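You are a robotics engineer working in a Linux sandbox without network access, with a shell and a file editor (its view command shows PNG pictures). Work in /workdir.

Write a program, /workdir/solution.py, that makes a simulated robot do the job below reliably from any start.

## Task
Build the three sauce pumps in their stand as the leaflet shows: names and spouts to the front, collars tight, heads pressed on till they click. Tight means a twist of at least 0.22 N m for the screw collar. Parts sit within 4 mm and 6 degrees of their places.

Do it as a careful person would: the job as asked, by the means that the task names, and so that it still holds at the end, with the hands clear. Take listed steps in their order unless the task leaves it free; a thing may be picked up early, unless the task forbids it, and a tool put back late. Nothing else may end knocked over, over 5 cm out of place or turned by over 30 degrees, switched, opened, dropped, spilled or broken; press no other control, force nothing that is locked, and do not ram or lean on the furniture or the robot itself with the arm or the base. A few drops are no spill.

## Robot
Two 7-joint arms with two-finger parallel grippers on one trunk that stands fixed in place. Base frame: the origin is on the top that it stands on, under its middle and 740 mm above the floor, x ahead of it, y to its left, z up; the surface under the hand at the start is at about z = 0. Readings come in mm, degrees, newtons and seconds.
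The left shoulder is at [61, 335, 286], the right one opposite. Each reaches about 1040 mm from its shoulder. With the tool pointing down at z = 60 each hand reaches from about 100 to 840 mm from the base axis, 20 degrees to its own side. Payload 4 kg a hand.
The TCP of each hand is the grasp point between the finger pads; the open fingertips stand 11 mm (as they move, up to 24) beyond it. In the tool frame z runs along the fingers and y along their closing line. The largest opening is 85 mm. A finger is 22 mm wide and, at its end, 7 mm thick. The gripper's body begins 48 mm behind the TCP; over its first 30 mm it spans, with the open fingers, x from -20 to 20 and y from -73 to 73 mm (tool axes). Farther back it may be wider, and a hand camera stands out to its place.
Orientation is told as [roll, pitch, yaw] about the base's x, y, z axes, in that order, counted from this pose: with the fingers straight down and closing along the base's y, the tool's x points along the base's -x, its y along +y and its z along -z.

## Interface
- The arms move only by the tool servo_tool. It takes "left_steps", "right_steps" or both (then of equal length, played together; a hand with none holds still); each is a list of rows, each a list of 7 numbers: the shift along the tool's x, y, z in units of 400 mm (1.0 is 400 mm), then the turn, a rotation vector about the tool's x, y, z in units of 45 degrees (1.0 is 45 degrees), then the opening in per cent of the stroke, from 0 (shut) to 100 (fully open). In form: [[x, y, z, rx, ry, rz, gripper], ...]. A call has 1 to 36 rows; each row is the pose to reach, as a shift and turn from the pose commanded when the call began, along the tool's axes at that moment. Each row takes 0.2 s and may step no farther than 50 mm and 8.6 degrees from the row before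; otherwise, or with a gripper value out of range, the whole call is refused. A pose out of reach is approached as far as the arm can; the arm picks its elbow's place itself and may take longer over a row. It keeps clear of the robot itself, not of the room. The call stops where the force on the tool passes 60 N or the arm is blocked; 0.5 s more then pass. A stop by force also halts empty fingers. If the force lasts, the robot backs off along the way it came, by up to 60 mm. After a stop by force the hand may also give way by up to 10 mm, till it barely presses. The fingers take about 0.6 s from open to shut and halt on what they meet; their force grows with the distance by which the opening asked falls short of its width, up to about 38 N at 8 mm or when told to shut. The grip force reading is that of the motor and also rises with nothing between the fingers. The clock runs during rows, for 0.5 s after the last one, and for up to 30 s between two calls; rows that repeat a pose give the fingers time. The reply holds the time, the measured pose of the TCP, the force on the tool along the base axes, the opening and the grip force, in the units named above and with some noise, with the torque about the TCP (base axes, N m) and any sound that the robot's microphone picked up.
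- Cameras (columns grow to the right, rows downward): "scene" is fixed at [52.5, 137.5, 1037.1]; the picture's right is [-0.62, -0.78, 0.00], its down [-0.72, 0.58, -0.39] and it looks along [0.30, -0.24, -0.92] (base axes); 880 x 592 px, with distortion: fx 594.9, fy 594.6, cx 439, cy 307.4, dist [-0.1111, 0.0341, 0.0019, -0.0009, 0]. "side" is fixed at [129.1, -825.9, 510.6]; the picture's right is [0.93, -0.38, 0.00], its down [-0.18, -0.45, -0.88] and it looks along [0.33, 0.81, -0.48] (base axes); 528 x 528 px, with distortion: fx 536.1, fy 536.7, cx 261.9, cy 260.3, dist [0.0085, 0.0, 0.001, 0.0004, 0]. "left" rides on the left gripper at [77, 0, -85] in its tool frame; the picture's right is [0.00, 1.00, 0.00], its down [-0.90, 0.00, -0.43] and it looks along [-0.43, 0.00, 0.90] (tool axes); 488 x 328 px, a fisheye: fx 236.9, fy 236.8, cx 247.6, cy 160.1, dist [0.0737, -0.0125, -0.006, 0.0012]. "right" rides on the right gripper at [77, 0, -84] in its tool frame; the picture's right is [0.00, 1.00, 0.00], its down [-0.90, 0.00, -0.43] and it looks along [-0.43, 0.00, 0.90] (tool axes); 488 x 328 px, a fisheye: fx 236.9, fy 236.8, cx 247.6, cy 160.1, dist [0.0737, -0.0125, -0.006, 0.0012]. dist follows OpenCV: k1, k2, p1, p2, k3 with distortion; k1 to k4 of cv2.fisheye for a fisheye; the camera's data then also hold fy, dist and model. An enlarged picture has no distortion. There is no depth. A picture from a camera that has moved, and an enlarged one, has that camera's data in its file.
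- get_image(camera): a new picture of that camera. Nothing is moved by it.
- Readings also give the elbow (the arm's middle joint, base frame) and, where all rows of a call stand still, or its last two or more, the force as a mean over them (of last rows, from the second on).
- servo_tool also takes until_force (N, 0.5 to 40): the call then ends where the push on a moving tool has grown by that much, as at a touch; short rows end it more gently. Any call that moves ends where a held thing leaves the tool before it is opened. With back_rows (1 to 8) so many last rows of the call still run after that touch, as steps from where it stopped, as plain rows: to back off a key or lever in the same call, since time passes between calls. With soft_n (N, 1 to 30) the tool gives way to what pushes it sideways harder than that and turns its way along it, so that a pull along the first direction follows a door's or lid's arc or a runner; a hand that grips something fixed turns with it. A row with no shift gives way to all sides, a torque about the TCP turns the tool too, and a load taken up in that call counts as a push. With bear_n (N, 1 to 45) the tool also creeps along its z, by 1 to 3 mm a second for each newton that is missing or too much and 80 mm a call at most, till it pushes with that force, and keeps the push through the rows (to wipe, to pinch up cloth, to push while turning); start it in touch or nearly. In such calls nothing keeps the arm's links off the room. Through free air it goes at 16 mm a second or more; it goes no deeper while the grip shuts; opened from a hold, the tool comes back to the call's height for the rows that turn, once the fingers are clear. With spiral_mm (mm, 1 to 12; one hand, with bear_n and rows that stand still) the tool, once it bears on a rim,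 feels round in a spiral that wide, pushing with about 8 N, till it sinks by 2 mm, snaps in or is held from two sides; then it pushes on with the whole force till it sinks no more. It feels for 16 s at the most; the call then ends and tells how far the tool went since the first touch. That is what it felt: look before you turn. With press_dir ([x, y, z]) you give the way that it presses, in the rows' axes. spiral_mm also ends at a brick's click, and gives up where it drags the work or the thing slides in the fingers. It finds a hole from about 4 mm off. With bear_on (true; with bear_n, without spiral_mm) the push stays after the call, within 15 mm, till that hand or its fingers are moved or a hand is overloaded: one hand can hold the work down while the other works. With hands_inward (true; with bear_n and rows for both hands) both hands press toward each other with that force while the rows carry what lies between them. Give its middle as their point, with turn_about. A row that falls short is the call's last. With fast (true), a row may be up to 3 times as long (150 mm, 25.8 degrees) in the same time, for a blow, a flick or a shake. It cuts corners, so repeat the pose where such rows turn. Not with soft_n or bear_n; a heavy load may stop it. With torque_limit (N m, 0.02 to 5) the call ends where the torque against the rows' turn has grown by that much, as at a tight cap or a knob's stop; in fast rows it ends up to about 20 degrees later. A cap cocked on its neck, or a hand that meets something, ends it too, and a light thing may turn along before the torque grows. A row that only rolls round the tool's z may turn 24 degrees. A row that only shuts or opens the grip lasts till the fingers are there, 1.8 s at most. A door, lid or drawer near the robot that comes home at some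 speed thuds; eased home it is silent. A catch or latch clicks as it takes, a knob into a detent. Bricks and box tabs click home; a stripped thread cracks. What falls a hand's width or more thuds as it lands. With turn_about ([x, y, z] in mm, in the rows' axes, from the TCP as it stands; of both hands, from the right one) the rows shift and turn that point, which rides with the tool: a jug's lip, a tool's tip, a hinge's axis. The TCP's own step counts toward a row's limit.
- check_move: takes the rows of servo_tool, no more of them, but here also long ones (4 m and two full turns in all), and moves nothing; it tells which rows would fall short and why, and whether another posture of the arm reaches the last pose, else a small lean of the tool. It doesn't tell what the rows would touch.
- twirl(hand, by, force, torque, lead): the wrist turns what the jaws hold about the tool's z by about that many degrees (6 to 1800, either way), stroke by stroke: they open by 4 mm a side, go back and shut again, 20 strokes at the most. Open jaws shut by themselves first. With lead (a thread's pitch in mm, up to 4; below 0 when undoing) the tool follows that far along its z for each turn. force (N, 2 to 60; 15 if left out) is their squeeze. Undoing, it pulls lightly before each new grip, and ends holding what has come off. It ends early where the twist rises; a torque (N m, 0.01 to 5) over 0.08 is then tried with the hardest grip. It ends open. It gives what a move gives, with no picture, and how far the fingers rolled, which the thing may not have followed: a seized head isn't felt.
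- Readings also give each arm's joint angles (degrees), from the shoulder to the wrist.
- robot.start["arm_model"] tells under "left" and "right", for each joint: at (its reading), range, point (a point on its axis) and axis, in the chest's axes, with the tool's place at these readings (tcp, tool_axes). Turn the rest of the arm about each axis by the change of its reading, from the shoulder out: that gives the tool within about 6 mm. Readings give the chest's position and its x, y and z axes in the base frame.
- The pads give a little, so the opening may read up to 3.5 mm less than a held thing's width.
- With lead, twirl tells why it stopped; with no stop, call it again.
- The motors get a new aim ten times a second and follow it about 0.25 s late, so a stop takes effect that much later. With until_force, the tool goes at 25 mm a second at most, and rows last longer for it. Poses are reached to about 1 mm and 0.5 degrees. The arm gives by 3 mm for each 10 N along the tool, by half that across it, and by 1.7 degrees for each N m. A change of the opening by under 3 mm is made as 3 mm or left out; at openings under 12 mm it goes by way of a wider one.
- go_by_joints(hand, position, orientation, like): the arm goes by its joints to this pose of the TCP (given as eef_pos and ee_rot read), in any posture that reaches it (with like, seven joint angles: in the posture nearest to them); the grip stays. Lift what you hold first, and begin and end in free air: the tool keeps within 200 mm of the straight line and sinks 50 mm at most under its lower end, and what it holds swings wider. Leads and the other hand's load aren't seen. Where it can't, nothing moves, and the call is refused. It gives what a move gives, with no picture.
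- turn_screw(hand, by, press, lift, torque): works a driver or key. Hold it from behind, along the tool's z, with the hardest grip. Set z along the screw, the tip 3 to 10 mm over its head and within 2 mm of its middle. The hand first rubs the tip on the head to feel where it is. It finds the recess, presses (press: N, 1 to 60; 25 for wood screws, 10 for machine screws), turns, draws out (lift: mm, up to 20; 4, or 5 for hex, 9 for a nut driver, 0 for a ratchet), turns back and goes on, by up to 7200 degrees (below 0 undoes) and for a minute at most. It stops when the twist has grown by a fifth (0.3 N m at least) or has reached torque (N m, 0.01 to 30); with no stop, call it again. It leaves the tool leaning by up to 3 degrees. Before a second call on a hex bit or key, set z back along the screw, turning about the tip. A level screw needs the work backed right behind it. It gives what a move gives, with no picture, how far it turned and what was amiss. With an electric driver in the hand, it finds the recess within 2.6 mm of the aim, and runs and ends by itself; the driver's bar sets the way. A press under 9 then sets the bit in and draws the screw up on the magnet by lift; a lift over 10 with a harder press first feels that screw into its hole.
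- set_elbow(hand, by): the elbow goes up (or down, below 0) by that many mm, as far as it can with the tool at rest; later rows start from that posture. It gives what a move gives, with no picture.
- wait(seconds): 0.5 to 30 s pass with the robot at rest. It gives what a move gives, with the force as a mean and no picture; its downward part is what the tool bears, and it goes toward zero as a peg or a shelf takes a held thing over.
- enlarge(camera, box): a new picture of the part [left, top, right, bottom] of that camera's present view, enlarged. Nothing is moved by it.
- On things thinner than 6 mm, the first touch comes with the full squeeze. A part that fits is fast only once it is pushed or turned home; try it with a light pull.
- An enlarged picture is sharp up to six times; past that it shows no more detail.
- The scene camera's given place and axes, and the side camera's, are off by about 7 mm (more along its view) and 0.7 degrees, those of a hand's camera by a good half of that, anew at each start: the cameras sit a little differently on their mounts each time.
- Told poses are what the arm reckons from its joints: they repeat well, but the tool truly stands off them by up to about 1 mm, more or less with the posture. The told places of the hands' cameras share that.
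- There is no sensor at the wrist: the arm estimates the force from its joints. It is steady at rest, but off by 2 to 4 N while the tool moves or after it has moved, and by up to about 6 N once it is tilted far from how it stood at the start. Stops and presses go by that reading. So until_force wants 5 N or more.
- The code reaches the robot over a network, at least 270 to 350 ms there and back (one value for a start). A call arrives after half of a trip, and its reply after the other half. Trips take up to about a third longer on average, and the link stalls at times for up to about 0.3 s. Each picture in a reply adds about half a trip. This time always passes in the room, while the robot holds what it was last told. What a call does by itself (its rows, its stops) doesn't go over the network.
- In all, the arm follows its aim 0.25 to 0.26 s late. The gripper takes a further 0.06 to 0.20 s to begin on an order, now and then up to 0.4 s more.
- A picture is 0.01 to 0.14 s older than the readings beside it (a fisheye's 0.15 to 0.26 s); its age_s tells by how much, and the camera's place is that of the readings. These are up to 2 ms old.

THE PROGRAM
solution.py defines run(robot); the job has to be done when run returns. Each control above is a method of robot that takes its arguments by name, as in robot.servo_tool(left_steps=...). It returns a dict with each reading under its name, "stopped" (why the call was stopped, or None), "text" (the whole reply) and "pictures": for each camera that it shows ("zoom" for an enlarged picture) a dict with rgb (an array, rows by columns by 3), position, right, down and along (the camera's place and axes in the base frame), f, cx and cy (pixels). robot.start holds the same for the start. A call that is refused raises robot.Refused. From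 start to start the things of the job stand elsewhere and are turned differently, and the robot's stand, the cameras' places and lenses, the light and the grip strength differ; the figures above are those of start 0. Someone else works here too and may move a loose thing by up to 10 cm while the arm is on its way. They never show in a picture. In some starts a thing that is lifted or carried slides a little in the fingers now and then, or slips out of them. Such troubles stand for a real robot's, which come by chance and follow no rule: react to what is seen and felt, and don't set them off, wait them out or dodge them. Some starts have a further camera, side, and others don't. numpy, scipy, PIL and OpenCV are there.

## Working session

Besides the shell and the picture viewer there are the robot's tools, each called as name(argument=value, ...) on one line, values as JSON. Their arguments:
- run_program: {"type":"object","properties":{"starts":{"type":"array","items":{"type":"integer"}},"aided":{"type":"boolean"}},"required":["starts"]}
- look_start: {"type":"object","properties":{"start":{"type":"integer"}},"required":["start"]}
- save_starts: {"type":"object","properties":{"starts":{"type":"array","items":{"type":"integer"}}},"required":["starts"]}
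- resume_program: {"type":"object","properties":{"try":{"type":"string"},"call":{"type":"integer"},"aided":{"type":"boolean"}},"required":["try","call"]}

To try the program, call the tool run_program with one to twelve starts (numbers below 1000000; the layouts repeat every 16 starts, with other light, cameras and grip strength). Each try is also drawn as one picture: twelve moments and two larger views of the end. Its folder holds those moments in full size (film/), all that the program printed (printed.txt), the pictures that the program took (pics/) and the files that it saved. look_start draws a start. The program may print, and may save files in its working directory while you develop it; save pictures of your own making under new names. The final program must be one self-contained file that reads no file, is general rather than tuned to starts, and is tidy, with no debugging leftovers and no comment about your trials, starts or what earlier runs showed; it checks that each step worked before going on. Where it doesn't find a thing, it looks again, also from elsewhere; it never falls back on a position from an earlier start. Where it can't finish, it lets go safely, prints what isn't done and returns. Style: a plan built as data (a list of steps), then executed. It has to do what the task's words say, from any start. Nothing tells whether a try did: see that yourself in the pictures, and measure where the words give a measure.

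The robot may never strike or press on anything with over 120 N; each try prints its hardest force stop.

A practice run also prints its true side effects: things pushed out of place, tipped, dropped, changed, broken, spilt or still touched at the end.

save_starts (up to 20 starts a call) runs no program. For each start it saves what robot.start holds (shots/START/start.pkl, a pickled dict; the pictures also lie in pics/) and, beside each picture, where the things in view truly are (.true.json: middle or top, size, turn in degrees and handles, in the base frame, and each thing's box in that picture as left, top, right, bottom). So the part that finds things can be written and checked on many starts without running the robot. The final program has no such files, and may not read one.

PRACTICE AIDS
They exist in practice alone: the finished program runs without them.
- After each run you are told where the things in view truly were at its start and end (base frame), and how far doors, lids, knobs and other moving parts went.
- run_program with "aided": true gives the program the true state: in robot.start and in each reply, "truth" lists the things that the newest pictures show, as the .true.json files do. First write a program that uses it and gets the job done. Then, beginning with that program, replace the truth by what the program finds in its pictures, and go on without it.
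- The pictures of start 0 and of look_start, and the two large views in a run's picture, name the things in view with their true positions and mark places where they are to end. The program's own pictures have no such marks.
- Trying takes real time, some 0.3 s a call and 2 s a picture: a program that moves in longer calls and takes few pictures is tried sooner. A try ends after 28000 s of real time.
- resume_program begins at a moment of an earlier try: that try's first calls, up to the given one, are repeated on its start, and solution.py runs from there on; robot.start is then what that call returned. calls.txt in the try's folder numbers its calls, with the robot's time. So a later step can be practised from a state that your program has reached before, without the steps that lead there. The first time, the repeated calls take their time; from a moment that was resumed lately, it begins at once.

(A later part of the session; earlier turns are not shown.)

```bash
cd /workdir && cat dev/src/c_see.py dev/src/c_seek.py dev/src/c_sfind.py
```

```text
# -------------------------------------------------------------------------------- seeing

FLAT, UPRIGHT, FREE = (0, 1, 5), (0, 1, 2, 5), (0, 1, 2, 3, 4, 5)


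class View:
    """An undistorted picture, with the hand that took it. mount corrects the told camera pose."""

    def __init__(self, picture, mount, tool, width):
        self.told, self.mount = np.eye(4), mount
        self.told[:3] = np.array([picture[key] for key in ("right", "down", "along", "position")]).T
        self.f, self.centre = picture["f"], np.array([picture["cx"], picture["cy"]])
        self.hand = [moved(tool, solid.cloud(100)) for solid in gripper(round(width))[5:]]
        self.mask, self.masked_for = None, 0
        self.rgb = picture["rgb"]
        light = np.log(np.sqrt(cv2.GaussianBlur(np.float32(self.rgb) ** 2, (0, 0), 0.8)) + 30)
        self.tones = light @ np.float32([[0.33, 2, 0], [0.34, -2, -2], [0.33, 0, 2]])
        self.slopes = [cv2.Sobel(self.tones, -1, dx, 1 - dx, scale=1 / 8) for dx in (1, 0)]
        self.noise = float(np.median(norm(np.dstack(self.slopes), axis=2))) + 0.002

    @property
    def pose(self):
        return self.told @ self.mount

    def project(self, points):
        local = moved(inv(self.pose), points)
        return local[..., :2] / np.maximum(local[..., 2:], 1) * self.f + self.centre

    def sample(self, image, pixels):
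        pixels = np.float32(pixels).reshape(len(pixels), -1, 2)
        return cv2.remap(image, pixels, None, cv2.INTER_LINEAR, borderMode=cv2.BORDER_REPLICATE)

    def shows(self, points, parts=()):
        """Which points lie in the picture and behind neither the hand nor one of the parts."""
        pixels = self.project(points)
        seen = ((pixels > 3) & (pixels < np.array(self.rgb.shape[1::-1]) - 4)).all(1)
        eye = self.pose[:3, 3]
        if seen.any():
            seen[seen] = self.sample(self.clear(), pixels[seen])[:, 0] > 0
        for part in parts:
            local = inv(part.pose)
            for solid in part.solids:
                if seen.any() and not solid.hollow:
                    seen[seen] = ~solid.hides(moved(local, points[seen]), moved(local, eye))
        return seen

    def clear(self):
        """A mask of the picture without the hand."""
        if np.abs(self.mount - self.masked_for).max() > 0.5:
            self.mask, self.masked_for = np.ones(self.rgb.shape[:2], np.uint8), self.mount.copy()
            for corners in self.hand:
                hull = cv2.convexHull(np.int32(self.project(corners)))
                cv2.fillConvexPoly(self.mask, hull, 0)
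                cv2.polylines(self.mask, [hull], True, 0, int(self.f / 50) + 1)
        return self.mask

    def edges(self, part, parts, step):
        """The part's visible edge points, their picture normals, and pixels per mm of shift."""
        eye = moved(inv(part.pose), self.pose[:3, 3])
        found = [solid.edges(eye, step) for solid in part.solids if solid.drawn]
        points = moved(part.pose, np.vstack([points for points, _ in found]))
        tangents = np.vstack([tangents for _, tangents in found]) @ part.pose[:3, :3].T
        seen = self.shows(points, {part, *parts})
        points, tangents = points[seen], tangents[seen]
        pixels = self.project(points)
        normals = unit(self.project(points + 0.1 * tangents) - pixels)[:, ::-1] * [1, -1]
        gains = ((self.project(points[:, None] + 0.1 * np.eye(3)) - pixels[:, None])
                 * normals[:, None]).sum(2) * 10
        return points, pixels, normals, gains

    def match(self, pixels, normals, reach):
        """For each edge point, the offset to the best picture edge within reach, and its merit."""
        steps = np.linspace(-1, 1, 25)
        line = pixels[:, None] + (steps[:, None] * (normals * reach[:, None])[:, None])
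        slope_x, slope_y = (self.sample(image, line) for image in self.slopes)
        nx, ny = normals[:, 0, None, None], normals[:, 1, None, None]
        across, along = norm(slope_x * nx + slope_y * ny, axis=2), norm(slope_y * nx - slope_x * ny, axis=2)
        merit = across ** 2 / (across ** 2 + 6 * along ** 2 + (2 * self.noise) ** 2)
        linear = across * np.exp(2.4 * self.sample(self.tones, line)[..., 0])
        before, here, after = linear[:, :-2], linear[:, 1:-1], linear[:, 2:]
        peaks = (here > before) & (here >= after)
        best = np.argmax(peaks * (merit * across ** 0.3 * np.exp(-1.5 * steps ** 2))[:, 1:-1], axis=1)
        pick = np.arange(len(best)), best
        fraction = 0.5 * (before - after)[pick] / np.minimum((before - 2 * here + after)[pick], -1e-9)
        return ((steps[best + 1] + np.clip(fraction, -0.5, 0.5) / 12) * reach,
                (peaks * merit[:, 1:-1])[pick])


def fit(parts, views, others=(), reaches=(4, 2.5, 1.5, 1, 1), freedom=FLAT, axes=None, mount=None):
    """Moves parts (and a camera's mount, if given) till their edges lie on the pictures' edges.

    The parts move in the given degrees of freedom of `axes`, or else of a level frame at
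    their middle. Each part's score is the share of its visible edges that the pictures show.
    """
    count = 6 * len(parts) + 6
    for reach in reaches:
        free = [6 * i + j for i in range(len(parts)) for j in freedom]
        if mount is not None:
            free += range(count - 6, count if reach < 5 else count - 3)
        normal, pull = np.eye(count) * 0.3, np.zeros(count)
        pivots = [frame(*part.cloud(100).mean(0)) if axes is None else axes for part in parts]
        for i, (part, pivot) in enumerate(zip(parts, pivots)):
            met = total = 0.0
            for view in views:
                points, pixels, normals, gains = view.edges(part, [*parts, *others], step_for(part))
                if len(points) < 8:
                    continue
                scale = norm(gains, axis=1)
                span = np.maximum(reach * scale, 2.5)
                offsets, merit = view.match(pixels, normals, span)
                rows = np.zeros((len(points), count))
                rows[:, 6 * i:6 * i + 6] = leverage(pivot, points, gains)
                if view.mount is mount:
                    rows[:, -6:] = -leverage(view.pose, points, gains)
                weights = merit / (1 + (offsets / (0.35 * span)) ** 2) / (1 + (0.3 * scale) ** 2)
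                normal += (rows.T * weights) @ rows
                pull += (rows.T * weights) @ offsets
                met += (scale * merit * np.exp(-(offsets / (1.2 + 0.5 * scale)) ** 2)).sum()
                total += scale.sum()
            part.score = met / (total + 10)
        change = np.zeros(count)
        change[free] = np.linalg.solve(normal[np.ix_(free, free)], pull[free])
        for i, (part, pivot) in enumerate(zip(parts, pivots)):
            part.pose = pivot @ twist(change[6 * i:6 * i + 6]) @ inv(pivot) @ part.pose
        if mount is not None:
            mount[:] = mount @ twist(change[-6:])


def leverage(pivot, points, gains):
    """Pixels that edge points move for each mm and degree of motion in a pivot's axes."""
    turns = np.radians(np.cross(points - pivot[:3, 3], gains))
    return np.hstack([gains @ pivot[:3, :3], turns @ pivot[:3, :3]])


def step_for(part):
    return float(np.clip(round(max(solid.half_y for solid in part.solids) / 14), 1, 6))


def best_fit(part, views, others, starts, **options):
    """A copy of the part, fitted from the best of several starting poses."""
    copies = [replace(part, pose=start) for start in starts]
    for copy in copies:
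        fit([copy], views, [other for other in others if other is not part], **options)
    return max(copies, key=lambda copy: copy.score)


def near(pose, spread):
    return [frame(x, y) @ pose for x, y in spread * np.array([[0, 0], [1, 0], [-1, 0], [0, 1], [0, -1]])]


def calibrate(mount, parts, views):
    """Finds how a camera truly sits on its hand, from views of the same parts all round."""
    results = []
    for shift in np.vstack([np.zeros(3), np.diag([5, 5, 8]), np.diag([-5, -5, -8])]):
        mount[:], copies = frame(*shift), [replace(part) for part in parts]
        fit(copies, views, reaches=(16, 12, 12, 8, 8, 6, 4, 3, 2, 1.5, 1, 1), mount=mount)
        results.append((sum(copy.score for copy in copies), mount.copy(), copies))
    _, mount[:], copies = max(results, key=lambda result: result[0])
    for part, copy in zip(parts, copies):
        part.pose = copy.pose if copy.score > 0.4 else part.pose


class Sweep:
    """Edge directions in level planes over a square of the table, merged from several views."""

    def __init__(self, views, centre, half, cell):
        self.views, self.cell, self.planes = views, cell, {}
        self.corner, self.size = np.asarray(centre[:2]) - half, cv2.getOptimalDFTSize(int(2 * half / cell))

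    def plane(self, z):
        """The spectrum of the edge directions at one height, as complex numbers of double angle."""
        if z not in self.planes:
            total, weights = np.zeros((self.size,) * 2, np.complex64), np.zeros((self.size,) * 2, np.float32)
            grid = np.array([[self.cell, 0, self.corner[0]], [0, self.cell, self.corner[1]], [0, 0, z], [0, 0, 1]])
            for view in self.views:
                warp = np.c_[np.diag([view.f, view.f, 0])[:, :2], [*view.centre, 1]] @ inv(view.pose)[:3] @ grid
                level = lambda image, size: cv2.warpPerspective(
                    image, warp, size, flags=cv2.INTER_LINEAR | cv2.WARP_INVERSE_MAP)
                depth = np.float32(warp[2, 2] + warp[2, 0] * np.arange(self.size)
                                   + warp[2, 1] * np.arange(self.size)[:, None])
                valid = cv2.erode(level(view.clear(), depth.shape), None, iterations=2) * (depth > 40) * (depth < 900)
                x, y, width, height = cv2.boundingRect(valid)
                if min(width, height) < 5:
                    continue
                cut = np.s_[y:y + height, x:x + width]
                pixels = view.f * self.cell / np.maximum(depth[cut], 40)
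                blur = float(np.median(pixels)) / 2
                tones = cv2.GaussianBlur(view.tones, (0, 0), blur) if blur > 0.8 else view.tones
                tones = level(tones, (x + width, y + height))[cut]
                slope = cv2.Sobel(tones, -1, 1, 0, scale=1 / 8) + 1j * cv2.Sobel(tones, -1, 0, 1, scale=1 / 8)
                energy = (np.abs(slope) ** 2).sum(2)
                weight = valid[cut] * np.minimum(pixels, 1.5) ** 2
                total[cut] += weight * (slope ** 2).sum(2) / (
                    (energy + cv2.dilate(energy, None)) / 2 + 9 * view.noise ** 2 * np.minimum(pixels, 2) ** 2)
                weights[cut] += weight
            self.planes[z] = fft.fft2(total / (weights + 0.1))
        return self.planes[z]

    def search(self, kind, rest, count):
        """The likeliest poses of a part that lies as `rest` does, anywhere and at any yaw."""
        eye, model = moved(inv(rest), np.array([1, 2, 3000.0])), Part(kind, rest)
        found = [solid.edges(eye, self.cell) for solid in model.solids if solid.drawn]
        points, tangents = (np.vstack(column) for column in zip(*found))
        seen = ~np.any([solid.hides(points, eye) for solid in model.solids if not solid.hollow], axis=0)
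        points, tangents = moved(rest, points[seen]), tangents[seen] @ rest[:3, :3].T
        spots, lines = points @ [1, 1j, 0] / self.cell, -(tangents @ [1, 1j, 0]) ** 2
        levels = np.rint(points[:, 2] / 3).astype(int) * 3
        period = SYMMETRY[kind] if abs(rest[2, 2]) > 0.99 else 360
        yaws = np.linspace(0, period, int(np.radians(period) * np.abs(spots).max() / 2.5) + 1, endpoint=False)
        best, best_yaw = np.full((self.size,) * 2, -1.0), np.zeros((self.size,) * 2)
        for yaw in yaws:
            turn, spectrum = np.exp(1j * np.radians(yaw)), 0
            for z in np.unique(levels):
                stencil, at = np.zeros((self.size,) * 2, np.complex64), spots[levels == z] * turn
                np.add.at(stencil, tuple(np.rint([at.imag, at.real]).astype(int) % self.size), lines[levels == z] * turn ** 2)
                spectrum = spectrum + self.plane(z) * fft.fft2(stencil).conj()
            score = fft.ifft2(spectrum).real / len(points)
            best_yaw[score > best], best = yaw, np.maximum(best, score)
        rows, columns = np.nonzero(best == cv2.dilate(best, None, iterations=int(10 / self.cell)))
        order = np.argsort(-best[rows, columns])[:count]
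        return [Part(kind, frame(*(self.corner + self.cell * np.array([column, row])), yaw=best_yaw[row, column])
                     @ rest, best[row, column]) for row, column in zip(rows[order], columns[order])]


def tint(part, views, parts=()):
    """A part's median brightness, redness and blueness, less those of the table round it."""
    surface = part.cloud(3 * step_for(part))
    middle = surface.mean(0) * [1, 1, 0]
    spokes = surface * [1, 1, 0] - middle
    ground = middle + spokes + 25 * unit(spokes)
    tints, weights = [], []
    for view in views:
        own, around_it = (points[view.shows(points, {part, *parts})] for points in (surface, ground))
        if min(len(own), len(around_it)) > 5:
            tones = [np.median(view.sample(view.tones, view.project(points))[:, 0], axis=0)
                     for points in (own, around_it)]
            tints.append(tones[0] - tones[1])
            weights.append(len(own) * view.f / norm(view.pose[:3, 3] - middle))
    return np.average(tints, axis=0, weights=weights) if tints else np.zeros(3)


@dataclass(frozen=True)
class Stock:
    """How many of a kind the kit has, and what tells one from the things round it."""
    count: int
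    cell: float
    score: float
    light: tuple = (-9, 9)


STOCK = {"pan": Stock(1, 3, 0.3, (-9, -0.15)), "crock": Stock(3, 1.5, 0.3), "barrel rack": Stock(1, 3, 0.35),
         "full rack": Stock(1, 3, 0.28), "collar": Stock(3, 1.5, 0.36, (-9, -0.2)),
         "barrel": Stock(3, 1.5, 0.34, (-0.35, 9)), "head": Stock(3, 1.5, 0.34, (-9, -0.2)),
         "plunger": Stock(3, 1.0, 0.34, (-0.35, 9))}
SAUCES = {"steak": (-0.47, 0.1, -0.05), "chili": (-0.4, 0.63, 0.05), "mustard": (-0.15, 0.05, -0.65)}
RACKED, NAME_BAND = 5.0, (28, 54)


def find(kind, sweep, known, rests=(frame(),)):
    """Parts of a kind that a sweep shows and that aren't known yet, the clearest first."""
    stock, found = STOCK[kind], []
    leaflets = [part for part in known if part.kind == "leaflet"]
    candidates = [part for rest in rests for part in sweep.search(kind, rest, stock.count + 5)]
    for part in candidates:
        fit([part], sweep.views, [other for other in known if part.share_in(other) == 0], (4, 2, 2))
    for part in sorted(candidates, key=lambda part: -part.score):
        tone = tint(part, sweep.views, known)
        if (part.score > stock.score and stock.light[0] < tone[0] < stock.light[1]
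                and all(part.share_in(other) + other.share_in(part) < 0.3 for other in [*known, *found])
                and not any(lies_behind(part, leaflet) for leaflet in leaflets)):
            part.name = min(SAUCES, key=lambda sauce: norm(tone - SAUCES[sauce])) if kind == "crock" else kind
            found.append(part)
    return found


def lies_behind(part, leaflet):
    x, y = (inv(leaflet.pose) @ part.pose)[:2, 3]
    return x < (0 if abs(y) < leaflet.solids[0].half_y else -Room.WALL_DEPTH)


def find_stand(views):
    """The stand: pale, and bluer than the table all over."""
    stands = Sweep(views, (400, -200), 700, 4).search("stand", frame(), 4)
    for stand in stands:
        fit([stand], views, reaches=(8, 5, 3, 2))
        stand.name = "stand"
    return max(stands, key=lambda stand: stand.score + 0.5 * tint(stand, views)[2])


def find_leaflet(stand, views):
    """The leaflet, which leans back behind the stand."""
    starts = [frame(stand.pose[0, 3] + x, stand.pose[1, 3] + y, yaw=180)
              for x in (80, 105, 130, 155) for y in (-75, -45, -15, 15, 45, 75)]
    return best_fit(Part("leaflet", None, name="leaflet"), views, [stand], starts, reaches=(20, 12, 7, 4))


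def find_kit(stand, views):
    """Everything of the kit that the views show round the stand."""
    kit = [stand, find_leaflet(stand, views)]
    sweeps = {cell: Sweep(views, stand.pose[:2, 3] - [30, 0], 540, cell) for cell in (1.5, 3)}
    for kind, stock in STOCK.items():
        for part in find(kind, sweeps[stock.cell], kit) if kind != "plunger" else ():
            if sum(other.name == part.name for other in kit) < (1 if kind == "crock" else stock.count):
                kit.append(part)
    for rack in [part for part in kit if part.kind == "full rack"]:
        rack.kind = rack.name = "plunger rack"
        kit += [Part("plunger", rack.pose @ frame(0, y, RACKED), 0.5, "plunger") for y in (-66, 0, 66)]
    return kit


def lettering(face, view, parts):
    """How strongly a crock's face, given as the crock's frame turned to it, shows upright strokes."""
    grid = np.stack(np.meshgrid(28.0, np.arange(-19, 19, 0.4), np.arange(*NAME_BAND, 0.8)), -1)[:, 0]
    points = moved(face, grid)
    if view.shows(points[::4, ::3].reshape(-1, 3), parts).mean() < 0.7:
        return np.nan
    patch = cv2.GaussianBlur(view.sample(view.tones, view.project(points)), (0, 0), 1.2)
    return float(np.median(np.abs(patch[3:] - patch[:-3]).sum(2).max(1)))
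```

```bash
cd /workdir && cat dev/src/d_kin.py dev/src/e_room.py dev/src/f_arm.py dev/src/g_hold.py
```

```text
# ---------------------------------------------------------------------------- kinematics

SHOULDER = {"left": np.array([60.0, 330.0, 285.8]), "right": np.array([60.0, -330.0, 285.8])}
JOINT_SIGNS = {"left": np.array([-1, 1, 1, 1, 1, 1, 1]), "right": np.array([1, 1, -1, 1, -1, 1, -1])}
UPPER_ARM, FOREARM, HAND = 420.8, 314.4, 309.5
JOINT_RANGE = np.array([[-150, 150], [-40, 110], [-90, 90], [14, 142], [-120, 120], [12, 113],
                        [-166, 166]])


def posture(side, poses):
    """Joint angles that reach tool poses with the elbow straight above the arm's line."""
    poses = np.reshape(poses, (-1, 4, 4))
    wrist = poses[:, :3, 3] - HAND * poses[:, :3, 2] - SHOULDER[side]
    reach = norm(wrist, axis=1)
    swing = np.arctan2(wrist[:, 1], wrist[:, 0])
    bend = np.arccos(np.clip((reach ** 2 - UPPER_ARM ** 2 - FOREARM ** 2)
                             / (2 * UPPER_ARM * FOREARM), -1, 1))
    lift = np.arccos(wrist[:, 2] / reach) - np.arctan2(FOREARM * np.sin(bend),
                                                       UPPER_ARM + FOREARM * np.cos(bend))
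    forearm = Rotation.from_euler("ZY", np.c_[swing, lift + bend]).as_matrix()
    hand = forearm.transpose(0, 2, 1) @ poses[:, :3, :3]
    return np.degrees(np.c_[swing, lift, 0 * lift, bend, np.arctan2(hand[:, 1, 2], hand[:, 0, 2]),
                            np.arccos(np.clip(hand[:, 2, 2], -1, 1)),
                            np.arctan2(-hand[:, 2, 1], hand[:, 2, 0])])


def ease(side, poses):
    """For each tool pose, how many degrees the tightest joint has to spare."""
    joints = posture(side, poses)
    return np.minimum(joints - JOINT_RANGE[:, 0], JOINT_RANGE[:, 1] - joints).min(axis=1)


def around(side, bearing, radius, height, turn=90):
    """A tool pose that points down, in polar coordinates about a shoulder."""
    return frame(*SHOULDER[side][:2], yaw=bearing) @ frame(radius, 0, height, turn) @ DOWN


def polar(side, pose):
    """A tool pose as bearing, radius, height, lean (two numbers) and unwrapped wrist roll."""
    x, y = pose[:2, 3] - SHOULDER[side][:2]
    bearing = np.degrees(np.arctan2(y, x))
    local = frame(yaw=-bearing) @ pose
    lean = unit(np.cross([0, 0, -1], local[:3, 2])) * (180 - lean_of(local))
    roll = -yaw_of(twist([0, 0, 0, *-lean]) @ local @ DOWN) + 180
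    wrist = posture(side, pose)[0, 6]
    return np.array([bearing, np.hypot(x, y), pose[2, 3], *lean[:2], wrist + wrap(roll - wrist)])


def from_polar(side, values):
    bearing, radius, height, lean_x, lean_y, roll = values
    return (frame(*SHOULDER[side][:2], yaw=bearing) @ twist([radius, 0, height, lean_x, lean_y, 0])
            @ frame(yaw=180 - roll) @ DOWN)


def between(start, goal, step=40.0, turn=7.5):
    """Poses along the straight line to a goal, without the start."""
    motion = motion_of(inv(start) @ goal)
    count = int(max(1, np.ceil(norm(motion[:3]) / step), np.ceil(norm(motion[3:]) / turn)))
    return [start @ twist(motion * (i + 1) / count) for i in range(count)]


# --------------------------------------------------------------------------- free space

class Room:
    """A map of how high things stand. Ground beyond the kit may hold things of unknown shape."""

    CELL, CORNER, SIZE = 2.0, np.array([-300.0, -1200.0]), (700, 1150)
    MARGINS = (2, 4, 8, 14)
    STRANGE_HEIGHT, LEAFLET_HEIGHT, LEAFLET_DEPTH, WALL_DEPTH = 180.0, 275.0, 140.0, 188.0
    ROBOT = (rod(52, 0, 400, place=(60, 330)), rod(52, 0, 400, place=(60, -330)), Solid(80, 65, 0, 400, 40))

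    def __init__(self, parts, without=()):
        ground = np.stack(np.indices(self.SIZE), -1) * self.CELL + self.CORNER
        height = np.zeros(self.SIZE, np.float32)
        for points in [cloud_of(self.ROBOT, 1.9), *(p.cloud(1.9) for p in parts if p not in without)]:
            np.maximum.at(height, self.cells(points), points[:, 2])
        leaflet = next((part.pose for part in parts if part.kind == "leaflet"), None)
        if leaflet is None:
            height = np.maximum(height, self.LEAFLET_HEIGHT)
            self.depth = self.beyond = np.zeros(self.SIZE, np.float32)
        else:
            self.depth = (leaflet[:2, 3] - ground) @ leaflet[:2, 0]
            height[self.depth > self.WALL_DEPTH] = 2000
            outside = np.ones(self.SIZE, np.uint8)
            kit = np.vstack([part.cloud(100) for part in parts])
            cv2.fillConvexPoly(outside, cv2.convexHull(np.int32(np.c_[self.cells(kit)][:, ::-1])), 0)
            self.beyond = cv2.distanceTransform(outside, cv2.DIST_L2, 3) * self.CELL
        self.strange = np.where(self.depth > 0, self.LEAFLET_HEIGHT, self.STRANGE_HEIGHT)
        self.heights = [cv2.dilate(height, cv2.getStructuringElement(cv2.MORPH_ELLIPSE, (m + 1, m + 1)))
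                        for m in self.MARGINS]

    def cells(self, points):
        index = np.clip(np.rint((points[..., :2] - self.CORNER) / self.CELL), 0, np.subtract(self.SIZE, 1))
        return index[..., 0].astype(int), index[..., 1].astype(int)

    def gap(self, points):
        """The widest of the margins that all points keep from known things; 0 if they touch."""
        cells = self.cells(points)
        return max([m for m, height in zip(self.MARGINS, self.heights)
                    if (points[..., 2] > height[cells] + 1.5).all()], default=0)

    def risk(self, points):
        """How far the points reach out over unknown ground, or toward the wall."""
        cells = self.cells(points)
        return max((self.beyond[cells] * (points[..., 2] < self.strange[cells])).max(),
                   2 * (self.depth[cells].max() - self.LEAFLET_DEPTH))

    def lift(self, points):
        """How far the points have to be raised to pass well over everything."""
        cells = self.cells(points)
        floor = np.maximum(self.heights[-1][cells], (self.beyond[cells] > 60) * self.strange[cells])
        return (floor + 14 - points[..., 2]).max(axis=-1)


def route(side, start, goal, room, body):
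    """Tool poses from start to goal: up, over as low as is clear, and down. None if there is no way."""
    ends = polar(side, start), polar(side, goal)
    span = np.abs(ends[1] - ends[0])
    count = 2 * int(max(np.hypot(span[1], np.radians(span[0]) * max(ends[0][1], ends[1][1])) / 42,
                        np.hypot(abs((ends[1] - ends[0])[[0, 5]] @ [1, -1]), norm(span[3:5])) / 8) + 1)
    share = np.linspace(0, 1, count + 1)[:, None]
    arc = ends[0] + share * (ends[1] - ends[0])
    chord, tucked = arc.copy(), arc.copy()
    x, y = (start[:2, 3] + share * (goal - start)[:2, 3] - SHOULDER[side][:2]).T
    chord[:, 0], chord[:, 1] = np.degrees(np.arctan2(y, x)), np.hypot(x, y)
    tucked[:, 1] += (360 - arc[:, 1]) * np.minimum(1, 3 * np.minimum(share, 1 - share)[:, 0])
    options = []
    for detour, values in enumerate((chord, arc, tucked)):
        poses = np.array([from_polar(side, row) for row in values])
        need = poses[:, 2, 3] + room.lift(np.array([moved(pose, body) for pose in poses]))
        need = np.r_[start[2, 3], (need - 30 * np.maximum(np.abs(share - share.T) * count - 1, 0)).max(1), goal[2, 3]]
        poses[:, 2, 3] = np.minimum(np.maximum.accumulate(need), np.maximum.accumulate(need[::-1])[::-1])[1:-1]
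        spare = ease(side, poses).min()
        if spare > min(0, ease(side, [start, goal]).min()) - 3:
            options.append((poses[:, 2, 3].max() + 20 * detour - 3 * min(spare, 10), detour, poses))
    if not options:
        return None
    corners = [start, *min(options)[2][::2], goal]
    return [pose for a, b in zip(corners, corners[1:]) if norm(motion_of(inv(a) @ b)) > 0.5
            for pose in between(a, b, 48, 8.4)]


# ---------------------------------------------------------------------------------- arms

STROKE = 85.0


class Setback(Exception):
    """An attempt has failed; the step may be tried again."""


class Arm:
    """One arm with its gripper and its camera. grasp is the tool's pose in its load's frame."""

    def __init__(self, robot, side):
        self.robot, self.side, self.readings = robot, side, robot.start
        self.opening = STROKE
        self.lens = robot.start["pictures"][side]
        camera = np.eye(4)
        camera[:3] = np.array([self.lens[key] for key in ("right", "down", "along", "position")]).T
        self.camera, self.mount = inv(self.pose) @ camera, np.eye(4)
        self.load, self.grasp = None, None

    def reading(self, name):
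        return np.array(self.readings[f"{self.side}_{name}"], float)

    @property
    def pose(self):
        return frame(*self.reading("eef_pos"), *self.reading("ee_rot")[::-1]) @ DOWN

    @property
    def width(self):
        return float(self.reading("width"))

    @property
    def body(self):
        """Points on the hand and on what it holds, in the tool frame."""
        points = [cloud_of(gripper(round(self.width)), 12)]
        if self.load is None:
            return np.vstack([*points, cloud_of(gripper(round(self.opening)), 12)])
        return np.vstack([*points, moved(inv(self.grasp), cloud_of(self.load.solids, 12))])

    def call(self, control, **arguments):
        """Uses a control of the robot; returns why it stopped early, if it did."""
        try:
            self.readings = getattr(self.robot, control)(**arguments)
        except self.robot.Refused as refusal:
            raise Setback(f"{control} was refused: {refusal}") from None
        if self.load is not None:
            self.load.pose = self.pose @ inv(self.grasp)
        return self.readings["stopped"]

    def follow(self, poses, **options):
        base, stopped = self.pose, None
        while poses and not stopped:
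            motions = list(itertools.takewhile(lambda motion: norm(motion[3:]) < 160,
                                               (motion_of(inv(base) @ pose) for pose in poses[:36])))
            rows = [[*(motion[:3] / 400).tolist(), *(motion[3:] / 45).tolist(),
                     float(100 * self.opening / STROKE)] for motion in motions]
            stopped = self.call("servo_tool", **{f"{self.side}_steps": rows}, **options)
            base, poses = poses[len(rows) - 1], poses[len(rows):]
        return stopped

    def line(self, goal, step=30.0, **options):
        return self.follow(between(self.pose, goal, step), **options)

    def shift(self, offset):
        return self.line(frame(*offset) @ self.pose)

    def open(self, opening):
        self.opening = float(np.clip(opening, 0, STROKE))
        return self.follow([self.pose])

    def travel(self, goal, room):
        poses = route(self.side, self.pose, goal, room, self.body)
        if poses is None:
            raise Setback(f"the {self.side} arm finds no clear way")
        stopped = self.follow(poses)
        if stopped or norm(motion_of(inv(goal) @ self.pose)) > 8:
            raise Setback(f"the {self.side} arm stopped on its way: {stopped or 'out of reach'}")
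        if abs(self.reading("joint angles")[2]) > 35 and abs(posture(self.side, goal)[0, 6]) < 140:
            self.call("set_elbow", hand=self.side, by=300)

    def straighten(self):
        """Rises clear of the table and, if the arm is twisted, takes its usual posture."""
        self.shift([0, 0, max(340 - self.pose[2, 3], 0)])
        usual = JOINT_SIGNS[self.side] * posture(self.side, self.pose)[0]
        if np.abs(self.reading("joint angles") - usual)[:4].max() > 55:
            bearing, radius = polar(self.side, self.pose)[:2]
            self.shift(frame(yaw=bearing)[:3, 0] * (370 - radius))
            goal = around(self.side, bearing, 370, 340)
            self.call("go_by_joints", hand=self.side, position=goal[:3, 3].tolist(),
                      orientation=[0.0, 0.0, float(yaw_of(goal @ DOWN))],
                      like=(JOINT_SIGNS[self.side] * posture(self.side, goal)[0]).tolist())

    def align(self, goal, height):
        """Comes down toward this height over a goal in short moves, each mending the last one's error."""
        for extra in (9, 6, 4, 2, 0):
            if self.line(raised(goal, height + extra), 5, until_force=8):
                return
            if extra < 9 and norm((self.pose - goal)[:2, 3]) < 0.45:
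                return

    def lower(self, goal, beyond=0.0):
        """Comes down on a goal till it touches something; returns the height that is left."""
        self.line(raised(goal, -beyond), 3, until_force=7)
        return (self.pose - goal)[2, 3]

    def press(self, goal, force):
        """Pushes straight down to a goal and a little more, with at most this force, then eases off.

        Returns the height that is left, and whether a click was heard.
        """
        start, rest = self.pose, self.reading("contact_force")
        ordered, clicked, firm = np.zeros(3), False, 0
        while firm < 3 and -ordered[2] < 60:
            push, error = self.reading("contact_force") - rest, (goal - self.pose)[:3, 3]
            if push[2] > force or error[2] > 3:
                break
            offset = np.r_[np.clip(0.6 * error[:2] + 0.25 * push[:2], -2, 2), -2.5]
            ordered += offset
            stopped = self.shift(offset)
            clicked |= any(sound in self.readings["text"] for sound in ("snap", "click"))
            firm += (self.pose - goal)[2, 3] < 1.5
            if stopped:
                return (self.pose - goal)[2, 3], clicked
        left = (self.pose - goal)[2, 3]
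        self.line(frame(*((self.pose - start)[:3, 3] - ordered)) @ self.pose, 8)
        return left, clicked

    def picture(self, box):
        picture = self.robot.enlarge(camera=self.side, box=[int(v) for v in box])["pictures"]["zoom"]
        return View(picture, self.mount, self.pose, self.width)

    def look(self, points, margin=12):
        """An enlarged picture round some points of the room."""
        local = moved(inv(self.pose @ self.camera @ self.mount), points)
        angle = np.arctan2(norm(local[:, :2], axis=1), local[:, 2])[:, None]
        bent = angle * np.polyval([*self.lens["dist"][::-1], 1], np.minimum(angle, 1.3) ** 2)
        size = np.array(self.lens["rgb"].shape[1::-1])
        pixels = np.clip(unit(local[:, :2]) * bent * self.lens["f"] + [self.lens["cx"], self.lens["cy"]], 0, size)
        side = np.clip(np.ptp(pixels, axis=0).max() + 2 * margin, 80, size.min())
        corner = np.clip((pixels.min(0) + pixels.max(0) - side) / 2, 0, size - side)
        return self.picture([*corner, *(corner + side)])


# -------------------------------------------------------------------------------- grasps

@dataclass(frozen=True)
class Hold:
    """How a kind of part is gripped and set in. Heights count from the part's foot."""
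    width: float
    points: tuple
    lowest: float
    turns: tuple
    seat: float
    entry: float
    perch: float = 0.0
    clearance: float = 9.0


ALL_ROUND = tuple(range(0, 360, 15))
HOLDS = {
    "crock": Hold(56, ((0, 0, 50),), 40, (0, 90, 180, 270), seat=POCKET_FLOOR, entry=18),
    "barrel": Hold(19.4, ((0, 0, 81),), 73, ALL_ROUND, seat=18, entry=68),
    "collar": Hold(47, ((0, 0, 9),), 2.5, ALL_ROUND, seat=75.5, entry=19, perch=4.4),
    "plunger": Hold(12, ((0, 0, 34),), 24.5, ALL_ROUND, seat=88, entry=20, perch=13),
    "head": Hold(26, ((0, 0, 10),), 3, (0, 180, -15, 15, 165, 195, -30, 30, 150, 210), seat=130, entry=8, perch=5),
    "pan": Hold(1.5, tuple(itertools.product((18.4, -18.4), (44, -44), (13,))), 8, (90, 270),
                seat=RECESS_FLOOR, entry=5),
}
LEANS = (0, 12, -12, 24, -24, 36, -36, 45, -45, 57, -57)


def grasps_of(part):
    """Tool poses in the part's frame, each as deep as the part and the table allow."""
    hold = HOLDS[part.kind]
    for point, turn, lean in itertools.product(hold.points, hold.turns, LEANS):
        centred = frame(*point, yaw=turn, pitch=lean) @ DOWN
        depths = [(pose[2, 3] - floor - 11 * abs(pose[2, 0])) / max(-pose[2, 2], 0.1)
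                  for pose, floor in ((centred, hold.lowest), (part.pose @ centred, 2.2))]
        if min(depths) > -6 and (part.pose @ centred)[2, 2] < -0.5:
            yield centred @ frame(z=min(*depths, 12) - fingertip(hold.width))


def strain(side, tool, body, room, rise=0.0):
    """How awkward a tool pose is, for the arm and among the things; infinite if it can't be taken."""
    spare = ease(side, [tool, raised(tool, rise)]).min()
    if spare < 2:
        return np.inf
    points = moved(tool, body)
    gap, roll = room.gap(points), abs(posture(side, tool)[0, 6])
    return 60 / spare + 40 / gap + room.risk(points) / 4 + max(roll - 125, 0) / 3 if gap else np.inf


def transfers(side, part, goals, room):
    """The ways to carry a part to one of some goals, as (cost, grasp, goal)."""
    hold, known = HOLDS[part.kind], {}
    hands = [np.vstack([cloud_of(gripper(round(hold.width + extra)), 10) for extra in (0, 2 * clearance)])
             for clearance in (hold.clearance, 4)]
    for grasp in grasps_of(part):
        tool = part.pose @ grasp
        first = strain(side, tool, hands[0], room, 70) + (180 - lean_of(grasp)) / 2
        for goal in goals if first < np.inf else ():
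            key = (np.round(goal @ grasp, 1) + 0).tobytes()
            if key not in known:
                known[key] = (strain(side, goal @ grasp, hands[1], room, hold.entry + 40),
                              posture(side, goal @ grasp)[0, 6])
            if known[key][0] < np.inf:
                yield first + known[key][0] + abs(known[key][1]) / 60, grasp, goal


def alike(kind, pose):
    """The poses in which a part looks the same as in this one."""
    period = 360 if kind == "crock" else SYMMETRY[kind] or 15
    return [pose @ frame(yaw=yaw) for yaw in range(0, 360, period)]
```

```bash
cd /workdir && cat dev/src/h_job.py
```

```text
# ------------------------------------------------------------------------------- the plan

@dataclass(frozen=True)
class Step:
    """One part of the leaflet: what it is, where it goes in the stand, and how it's made fast."""
    kind: str
    name: str
    pump: str
    place: tuple
    fastening: str = ""

    def __str__(self):
        return f"{self.pump} {self.kind}"


PUMPS = (("steak", -PITCH), ("chili", 0.0), ("mustard", PITCH))
LAYERS = (("crock", ""), ("barrel", ""), ("collar", "screw"), ("plunger", "push"), ("head", "push"))
PLAN = [*(Step(kind, sauce if kind == "crock" else kind, sauce, (POCKET_X, y, HOLDS[kind].seat), fastening)
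          for kind, fastening in LAYERS for sauce, y in PUMPS),
        Step("pan", "pan", "drip", (RECESS_X, 0.0, RECESS_FLOOR))]

GUIDES = {"barrel": "crock", "collar": "barrel", "plunger": "barrel", "head": "plunger"}
TIGHT_TORQUE, THREAD_PITCH = 0.3, 3.0
ATTEMPTS, SEEN = 7, 0.3
PARKING = {"left": 65, "right": -70}
SURVEY = {"left": (-50, -20, 10), "right": (-75, -45, -15, 15, 45, 75)}
ORBIT = ((55, 150, 100), (100, 200, 130), (150, 150, -10), (-150, 220, 30), (-100, 150, 110), (-55, 220, 40))


# ------------------------------------------------------------------------------ the bench

class Bench:
    """The arms and what is known of the table: finding things and getting about."""

    def __init__(self, robot):
        self.arms = [Arm(robot, side) for side in ("left", "right")]
        self.kit = []

    @property
    def stand(self):
        return self.kit[0]

    def room(self, *without):
        return Room(self.kit, [*without, *(arm.load for arm in self.arms)])

    def park(self, arm):
        goal = around(arm.side, PARKING[arm.side], 340, 320)
        if norm((arm.pose - goal)[:3, 3]) > 20:
            arm.travel(goal, self.room())

    def go(self, arm, goal):
        for other in self.arms:
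            if other is not arm:
                self.park(other)
        arm.travel(goal, self.room())

    def vantage(self, arm, poses):
        """The first of some tool poses that is clear and easy to take, if any is."""
        room = self.room()
        costs = [strain(arm.side, pose, arm.body, room) + 4 * rank for rank, pose in enumerate(poses)
                 for pose in [pose]]
        costs = [cost if room.gap(moved(pose, arm.body)) >= 8 else np.inf for cost, pose in zip(costs, poses)]
        return poses[int(np.argmin(costs))] if min(costs) < 60 else None

    def peek(self, arm, tool, height):
        """Goes over a tool pose, set back so that the camera looks straight at what lies under it."""
        room = self.room()
        poses = [raised(tool, height) @ frame(-back) for back in (60, 45, 25, 0)]
        poses = [raised(pose, max(room.lift(moved(pose, arm.body)), 0)) for pose in poses]
        pose = self.vantage(arm, poses)
        self.go(arm, poses[-1] if pose is None else pose)

    def scan(self, radius=420):
        """Views of the whole table from high above."""
        views = []
        for arm in self.arms:
            for bearing in SURVEY[arm.side]:
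                self.go(arm, around(arm.side, bearing, radius, 320))
                views += [arm.picture([30, 0, 260, 230]), arm.picture([228, 0, 458, 230])]
        return views

    def orbit(self, arm, centre):
        """Views of one spot from all round it."""
        bearing, views = polar(arm.side, frame(*centre) @ DOWN)[0], []
        for turn, height, back in ORBIT:
            pose = self.vantage(arm, [frame(*centre, height + extra, bearing + turn) @ frame(-back) @ DOWN
                                      for extra in (0, 40, 80)])
            if pose is not None:
                self.go(arm, pose)
                views += [arm.look(moved(frame(*centre), rod(radius, 0, 20).cloud(30))) for radius in (150, 55)]
        return views

    def survey(self):
        """Finds the kit, and on the way how each camera sits on its hand."""
        for arm in self.arms:
            arm.straighten()
        for radius in (420, 340, 500):
            scanned = self.scan(radius)
            stand = find_stand(scanned)
            if stand.score > 0.22:
                break
        else:
            raise Setback("the stand is nowhere to be seen")
        self.kit, views = [stand, find_leaflet(stand, scanned)], []
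        for arm in sorted(self.arms, key=lambda arm: norm(SHOULDER[arm.side] - stand.pose[:3, 3])):
            spoke = stand.pose[:2, 3] - [20, 0] - SHOULDER[arm.side][:2]
            centre = SHOULDER[arm.side][:2] + spoke * min(1, 540 / norm(spoke))
            close = self.orbit(arm, centre)
            marks = sorted((part for part in self.kit if part.kind not in ("leaflet", "plunger")),
                           key=lambda part: norm(part.pose[:2, 3] - centre))
            calibrate(arm.mount, marks[:3], close)
            views += close + [view for view in scanned if view.mount is arm.mount]
            self.kit = find_kit(stand, views)
            fit([part for part in self.kit if part.kind not in ("leaflet", "plunger")],
                [view for view in views if view.mount is arm.mount], self.kit[1:2], (2, 1.5, 1), mount=arm.mount)
            fit(self.kit[:1] + self.kit[2:], views, self.kit[1:2], (2, 1.5, 1))

    def refit(self, part, views, spread=3.0):
        """Corrects a part's pose from close views; tells whether they show it."""
        found = best_fit(part, views, self.kit, near(part.pose, spread))
        if len(views) > 1:
            tipped = [found.pose @ frame(z=40) @ twist([0, 0, 0, *turn[:2, 3], 0]) @ frame(z=-40)
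                      for turn in near(frame(), 7)]
            loose = best_fit(part, views, self.kit, tipped, freedom=FREE, reaches=(6, 4, 2.5, 1.5, 1, 1))
            found = loose if loose.score > found.score + 0.06 else found
        if found.score > SEEN:
            part.pose, part.score = found.pose, found.score
        return found.score > SEEN

    def seek(self, part):
        """Looks for a part round the spot where it was last, and then all over the table."""
        known = [other for other in self.kit if other is not part]
        last, views = part.pose[:2, 3], []
        for half in (170, 540):
            views += self.overview(last) if half < 200 else self.scan(460)
            sweep = Sweep(views, last if half < 200 else self.stand.pose[:2, 3], half, STOCK[part.kind].cell)
            for found in find(part.kind, sweep, known, RESTS[part.kind]):
                if found.name == part.name:
                    part.pose, part.score = found.pose, found.score
                    return
        raise Setback("it is nowhere to be seen")

    def overview(self, spot):
        """Views of a spot and its surroundings from three sides."""
        arm = min(self.arms, key=lambda arm: abs(norm(spot - SHOULDER[arm.side][:2]) - 420))
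        bearing, radius = polar(arm.side, frame(*spot) @ DOWN)[:2]
        views = []
        for turn in (50, 130, -90):
            pose = self.vantage(arm, [around(arm.side, bearing, reach, height, turn) for height in (230, 320)
                                      for reach in (np.clip(radius, 300, 620), np.clip(radius, 350, 500))])
            if pose is not None:
                self.go(arm, pose)
                views += [arm.picture([40, 0, 280, 240]), arm.picture([208, 0, 448, 240])]
        return views

    def find_name(self, crock):
        """Looks at a crock's faces and turns its frame so that x points out of the one with the name."""
        arm = min(self.arms, key=lambda arm: abs(norm(crock.pose[:2, 3] - SHOULDER[arm.side][:2]) - 430))
        arm.opening, strokes = STROKE, np.full(4, np.nan)
        faces = [crock.pose @ frame(yaw=90 * quarter) for quarter in range(4)]
        rolls = [polar(arm.side, face @ frame(70, 0, 100, 180) @ DOWN)[5] for face in faces]
        for quarter in np.argsort(rolls):
            pose = self.vantage(arm, [faces[quarter] @ frame(yaw=skew) @ frame(out, 0, height, 180) @ DOWN
                                      for out, height in ((70, 110), (30, 120), (60, 180), (-5, 140))
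                                      for skew in (0, 30, -30)])
            if pose is not None:
                self.go(arm, pose)
                view = arm.look(crock.cloud(100))
                if not self.refit(crock, [view]):
                    crock.score = 0
                    raise Setback("it is not where it was")
                strokes[quarter] = lettering(crock.pose @ frame(yaw=90 * quarter), view, self.kit)
        self.name_from(crock, strokes)

    def name_from(self, crock, strokes):
        unseen = np.flatnonzero(np.isnan(strokes))
        if len(unseen) < 3 and np.nanmax(strokes) > 2.5 * np.nanmin(strokes):
            quarter = np.nanargmax(strokes)
        elif len(unseen) == 1:
            quarter = unseen[0]
        else:
            raise Setback("its name can't be made out")
        crock.pose = crock.pose @ frame(yaw=90 * quarter)


RESTS = {kind: (frame(),) for kind in HOLDS}
RESTS["plunger"] += (frame(z=RACKED),)


# -------------------------------------------------------------------------------- the job

class Job(Bench):
    """Carries out the plan."""

    def __init__(self, robot):
        super().__init__(robot)
        self.parts, self.named, self.tried, self.first_sight = {}, set(), [], None

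    def perform(self, step):
        """Does one step, with fresh attempts after setbacks; tells whether it is done."""
        self.tried = []
        for _ in range(ATTEMPTS):
            try:
                self.attempt(step)
                return True
            except Setback as setback:
                print(f"{step}: {setback}")
        return False

    def attempt(self, step):
        part = self.part_for(step)
        self.let_go()
        if part.score == 0:
            self.seek(part)
            self.named.discard(part)
        if part.kind == "crock" and part not in self.named:
            self.find_name(part)
            self.named.add(part)
        if not self.is_in(step):
            self.set_in(step, self.fetch(step))
        if step.fastening:
            getattr(self, step.fastening)(step)
        self.check(step)

    def part_for(self, step):
        if step not in self.parts:
            spare = [part for part in self.kit if part.name == step.name and part not in self.parts.values()]
            if not spare:
                spare = [Part(step.kind, self.stand.pose.copy(), name=step.name)]
                self.kit += spare
            self.parts[step] = min(spare, key=lambda part: norm((part.pose - self.stand.pose)[:2, 3]))
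        return self.parts[step]

    def guide(self, step):
        """The part that takes this step's part."""
        return next((part for other, part in self.parts.items()
                     if (other.pump, other.kind) == (step.pump, GUIDES.get(step.kind))), self.stand)

    def seat(self, step):
        """Where a step's part belongs: in the stand, on the axis of the part that takes it."""
        pose, guide = self.stand.pose @ frame(*step.place), self.guide(step)
        if guide is not self.stand:
            pose[:2, 3] = moved(guide.pose, np.array([0, 0, max(solid.z1 for solid in guide.solids)]))[:2]
        return pose

    def misfit(self, step):
        """How far a step's part is from its seat: sideways, in height, and by angle."""
        part = self.parts[step]
        error = min((motion_of(inv(seat) @ part.pose) for seat in alike(step.kind, self.seat(step))),
                    key=lambda motion: abs(motion[5]))
        return norm(error[:2]), error[2], norm(error[3:6 if SYMMETRY[step.kind] else 5])

    def is_in(self, step):
        aside, height, angle = self.misfit(step)
        return aside < 3 and height < HOLDS[step.kind].perch + 2.5 and angle < 5

    # Picking up

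    def best_transfer(self, part, goals):
        room, ways = self.room(part), []
        for arm in self.arms:
            idle = norm((arm.pose - self.stand.pose)[:2, 3]) / 100
            for cost, grasp, goal in transfers(arm.side, part, goals, room):
                again = sum(other is arm and np.trace((part.pose @ grasp)[:3, :3].T @ tool[:3, :3]) > 2.6
                            for other, tool in self.tried)
                ways.append((cost + idle + 25 * again, arm, grasp, goal))
        return min(ways, key=lambda way: way[0], default=(None,) * 4)[1:]

    def free_spots(self, part):
        """Upright poses on bare table between the arms."""
        room = self.room(part)
        space = rod(max(part.solids[0].half_y, 30) + 15, 5, 10).cloud(6)
        spots = sorted(itertools.product(range(200, 480, 25), range(-250, 251, 25)),
                       key=lambda spot: np.hypot(spot[0] - 330, spot[1]))
        return [frame(*spot) for spot in spots if room.gap(space + [*spot, 0]) >= 14][:3]

    def fetch(self, step):
        """Picks a step's part up so that it can be set in, if need be by way of the table."""
        part = self.parts[step]
        for _ in range(3):
            arm, grasp, goal = self.best_transfer(part, alike(part.kind, self.seat(step)))
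            if arm:
                self.pick(arm, part, grasp)
                return arm, inv(self.seat(step)) @ goal
            goals = [spot @ frame(yaw=yaw) for spot in self.free_spots(part) for yaw in range(0, 360, 30)]
            arm, grasp, goal = self.best_transfer(part, goals)
            if arm is None:
                break
            self.pick(arm, part, grasp)
            self.put_down(arm, goal)
        raise Setback("no hand can take it as it lies")

    def pick(self, arm, part, grasp):
        hold, before = HOLDS[part.kind], part.pose
        self.tried.append((arm, part.pose @ grasp))
        arm.opening = hold.width + 2 * hold.clearance
        self.peek(arm, part.pose @ grasp, 60)
        views = [arm.look(part.cloud(100))]
        if self.refit(part, views, 5):
            arm.travel(raised(part.pose @ grasp, 45), self.room(part))
            views.append(arm.look(part.cloud(100)))
        if not self.refit(part, views):
            part.score = 0
            self.tried.pop()
            raise Setback("it is not where it was")
        if norm(motion_of(inv(before) @ part.pose)) > 9:
            self.tried.pop()
            raise Setback("it lies otherwise than it seemed")
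        tool = part.pose @ grasp
        arm.align(tool, 16)
        if arm.lower(tool) < 2.5:
            arm.open(0)
            if abs(arm.width - hold.width) < 3.5:
                error = (inv(tool) @ arm.pose)[:3, 3]
                arm.load, arm.grasp = part, grasp @ frame(error[0], 0, error[2])
                part.pose = arm.pose @ inv(arm.grasp)
                self.first_sight = self.sight_in_hand(arm)
                return
            arm.open(hold.width + 2 * hold.clearance)
        arm.shift([0, 0, 50])
        raise Setback("the fingers did not close on it")

    def sight_in_hand(self, arm):
        """The grasp as the camera sees it, given that a part can only sink and swing between the pads."""
        part, view = arm.load, arm.look(arm.load.cloud(100))
        pads = (arm.pose @ frame(z=fingertip(arm.width) - 8))[:3, 3]
        axes = frame(*pads, yaw=yaw_of(arm.pose @ frame(yaw=90)) - 90)
        starts = [axes @ frame(z=-sink, pitch=swing) @ inv(axes) @ part.pose
                  for sink, swing in ((0, 0), (4, 0), (8, 0), (2, 7), (2, -7))]
        found = best_fit(part, [view], [], starts, freedom=(2, 4), axes=axes)
        return inv(found.pose) @ arm.pose, found.score

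    def holds(self, arm):
        """Whether a hand still has its load; if not, the part counts as lost where it fell."""
        if arm.load is not None and abs(arm.width - HOLDS[arm.load.kind].width) > 3.5:
            arm.load.score, arm.load = 0, None
        return arm.load is not None

    # Setting down

    def set_in(self, step, held):
        (arm, turn), hold, guide = held, HOLDS[step.kind], self.guide(step)
        reach_in = frame(25 * (step.kind == "pan"))
        for _ in range(3):
            self.peek(arm, self.seat(step) @ reach_in @ turn @ arm.grasp, hold.entry + 20)
            self.mend_grasp(arm)
            if not self.refit(guide, [arm.look(guide.cloud(100))], 2):
                raise Setback(f"the {guide.kind} is not where it was")
            tool = self.seat(step) @ turn @ arm.grasp
            arm.travel(raised(self.seat(step) @ reach_in @ turn @ arm.grasp, hold.entry + 14), self.room())
            arm.align(tool, hold.entry + 2)
            left = arm.lower(tool, 3)
            if left > hold.perch + 2 and self.holds(arm):
                arm.follow([arm.pose] * 2, bear_n=10, spiral_mm=4, press_dir=(-tool[2, :3]).tolist())
                left = (arm.pose - tool)[2, 3]
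            if not self.holds(arm):
                raise Setback("it slipped from the fingers")
            if left < hold.perch + 2:
                self.clicked = step.fastening == "push" and arm.press(tool, 24)[1]
                self.release(arm)
                self.last = arm
                return
            print(f"{step}: it stops {left:.0f} mm over its seat")
        raise Setback("it does not go in")

    def mend_grasp(self, arm):
        """Allows for a part that has slid in the fingers."""
        if not self.holds(arm):
            raise Setback("it slipped from the fingers")
        grasp, score = self.sight_in_hand(arm)
        slide = inv(self.first_sight[0]) @ grasp
        if score > 0.6 * self.first_sight[1] and norm(motion_of(slide) / [1, 1, 1, 2, 2, 2]) > 1.2:
            arm.grasp, self.first_sight = arm.grasp @ slide, (grasp, score)

    def put_down(self, arm, goal):
        self.go(arm, raised(goal @ arm.grasp, 22))
        self.mend_grasp(arm)
        arm.lower(goal @ arm.grasp, 8)
        self.release(arm)
        arm.shift([0, 0, 45])

    def release(self, arm):
        arm.load = None
        arm.open(arm.width + 9)

    def let_go(self):
        """Sets what a hand still holds down on the table."""
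        for arm in self.arms:
            if self.holds(arm):
                room = self.room()
                goals = [spot @ frame(yaw=yaw) for spot in self.free_spots(arm.load) for yaw in range(0, 360, 30)]
                self.put_down(arm, min(goals, key=lambda goal: strain(
                    arm.side, raised(goal @ arm.grasp, 22), arm.body, room) + norm(goal @ arm.grasp - arm.pose) / 1e3
                    + norm((goal @ arm.grasp - arm.pose)[:3, :3])))

    # Making fast

    def upright_tool(self, step, height, opening):
        """An arm and its tool pose straight over a step's seat, as near as may be to how it stands."""
        room, hand, ways = self.room(self.parts[step]), cloud_of(gripper(round(opening)), 10), []
        for arm, turn in itertools.product(self.arms, ALL_ROUND):
            tool = self.seat(step) @ frame(z=height, yaw=turn) @ DOWN
            change = motion_of(inv(arm.pose) @ tool)
            ways.append((strain(arm.side, tool, hand, room, 30) + norm(change[:3]) / 20 + norm(change[3:]) / 10,
                         arm, tool))
        cost, arm, tool = min(ways, key=lambda way: way[0])
        if cost == np.inf:
            raise Setback("no hand can get at it")
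        return arm, tool

    def screw(self, step):
        hold, collar = HOLDS["collar"], self.parts[step]
        arm, tool = self.upright_tool(step, hold.lowest + fingertip(hold.width), hold.width + 12)
        tool = raised(tool, np.clip(self.misfit(step)[1], 0, hold.perch))
        arm.opening = hold.width + 12
        if norm(motion_of(inv(tool) @ arm.pose)) > 12:
            self.go(arm, raised(tool, 40))
        arm.line(tool, 5, until_force=8)
        arm.line(tool)
        for _ in range(3):
            stopped = arm.call("twirl", hand=arm.side, by=900, force=20, torque=TIGHT_TORQUE, lead=THREAD_PITCH)
            arm.opening = arm.width
            if stopped:
                break
        collar.pose, self.last = self.seat(step), arm
        if "torque" not in (stopped or ""):
            raise Setback(f"it does not come tight: {stopped}")

    def push(self, step):
        """Presses a part home with the shut fingertips, unless it has clicked already."""
        part = self.parts[step]
        if not self.clicked:
            top = max(solid.z1 for solid in part.solids if not solid.place)
            arm, tool = self.upright_tool(step, {"head": 21, "plunger": 49.7}[step.kind] + fingertip(0), 0)
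            self.go(arm, raised(tool, HOLDS[step.kind].perch + 18))
            arm.open(0)
            arm.align(tool, HOLDS[step.kind].perch + 4)
            arm.lower(tool, 3)
            left, self.last = arm.press(tool, 50)[0], arm
            arm.shift([0, 0, 25])
            arm.opening = STROKE / 2
            if abs(left) > 2:
                raise Setback(f"it stays {left:.0f} mm from home")
        part.pose[2, 3] = step.place[2]

    def check(self, step):
        """Looks at a part from two places and measures how it sits."""
        arm, part = self.last, self.parts[step]
        tool = arm.pose
        self.go(arm, raised(tool, 35))
        views = [arm.look(part.cloud(100))]
        self.peek(arm, tool, 55)
        views.append(arm.look(part.cloud(100)))
        if not self.refit(part, views):
            part.score = 0
            raise Setback("it is not seen in its place")
        aside, height, angle = self.misfit(step)
        if aside > 3 or abs(height) > 2.8 or angle > 5:
            raise Setback(f"it sits {aside:.0f} mm aside, {height:.0f} mm high and {angle:.0f} degrees off")


def run(robot):
    job, todo = Job(robot), list(PLAN)
    try:
        job.survey()
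        while todo and job.perform(todo[0]):
            todo.pop(0)
        job.let_go()
        for arm in job.arms:
            job.park(arm)
    except Setback as setback:
        print(setback)
    print("Not done: " + ", ".join(map(str, todo)) if todo else "All three pumps are built.")
```

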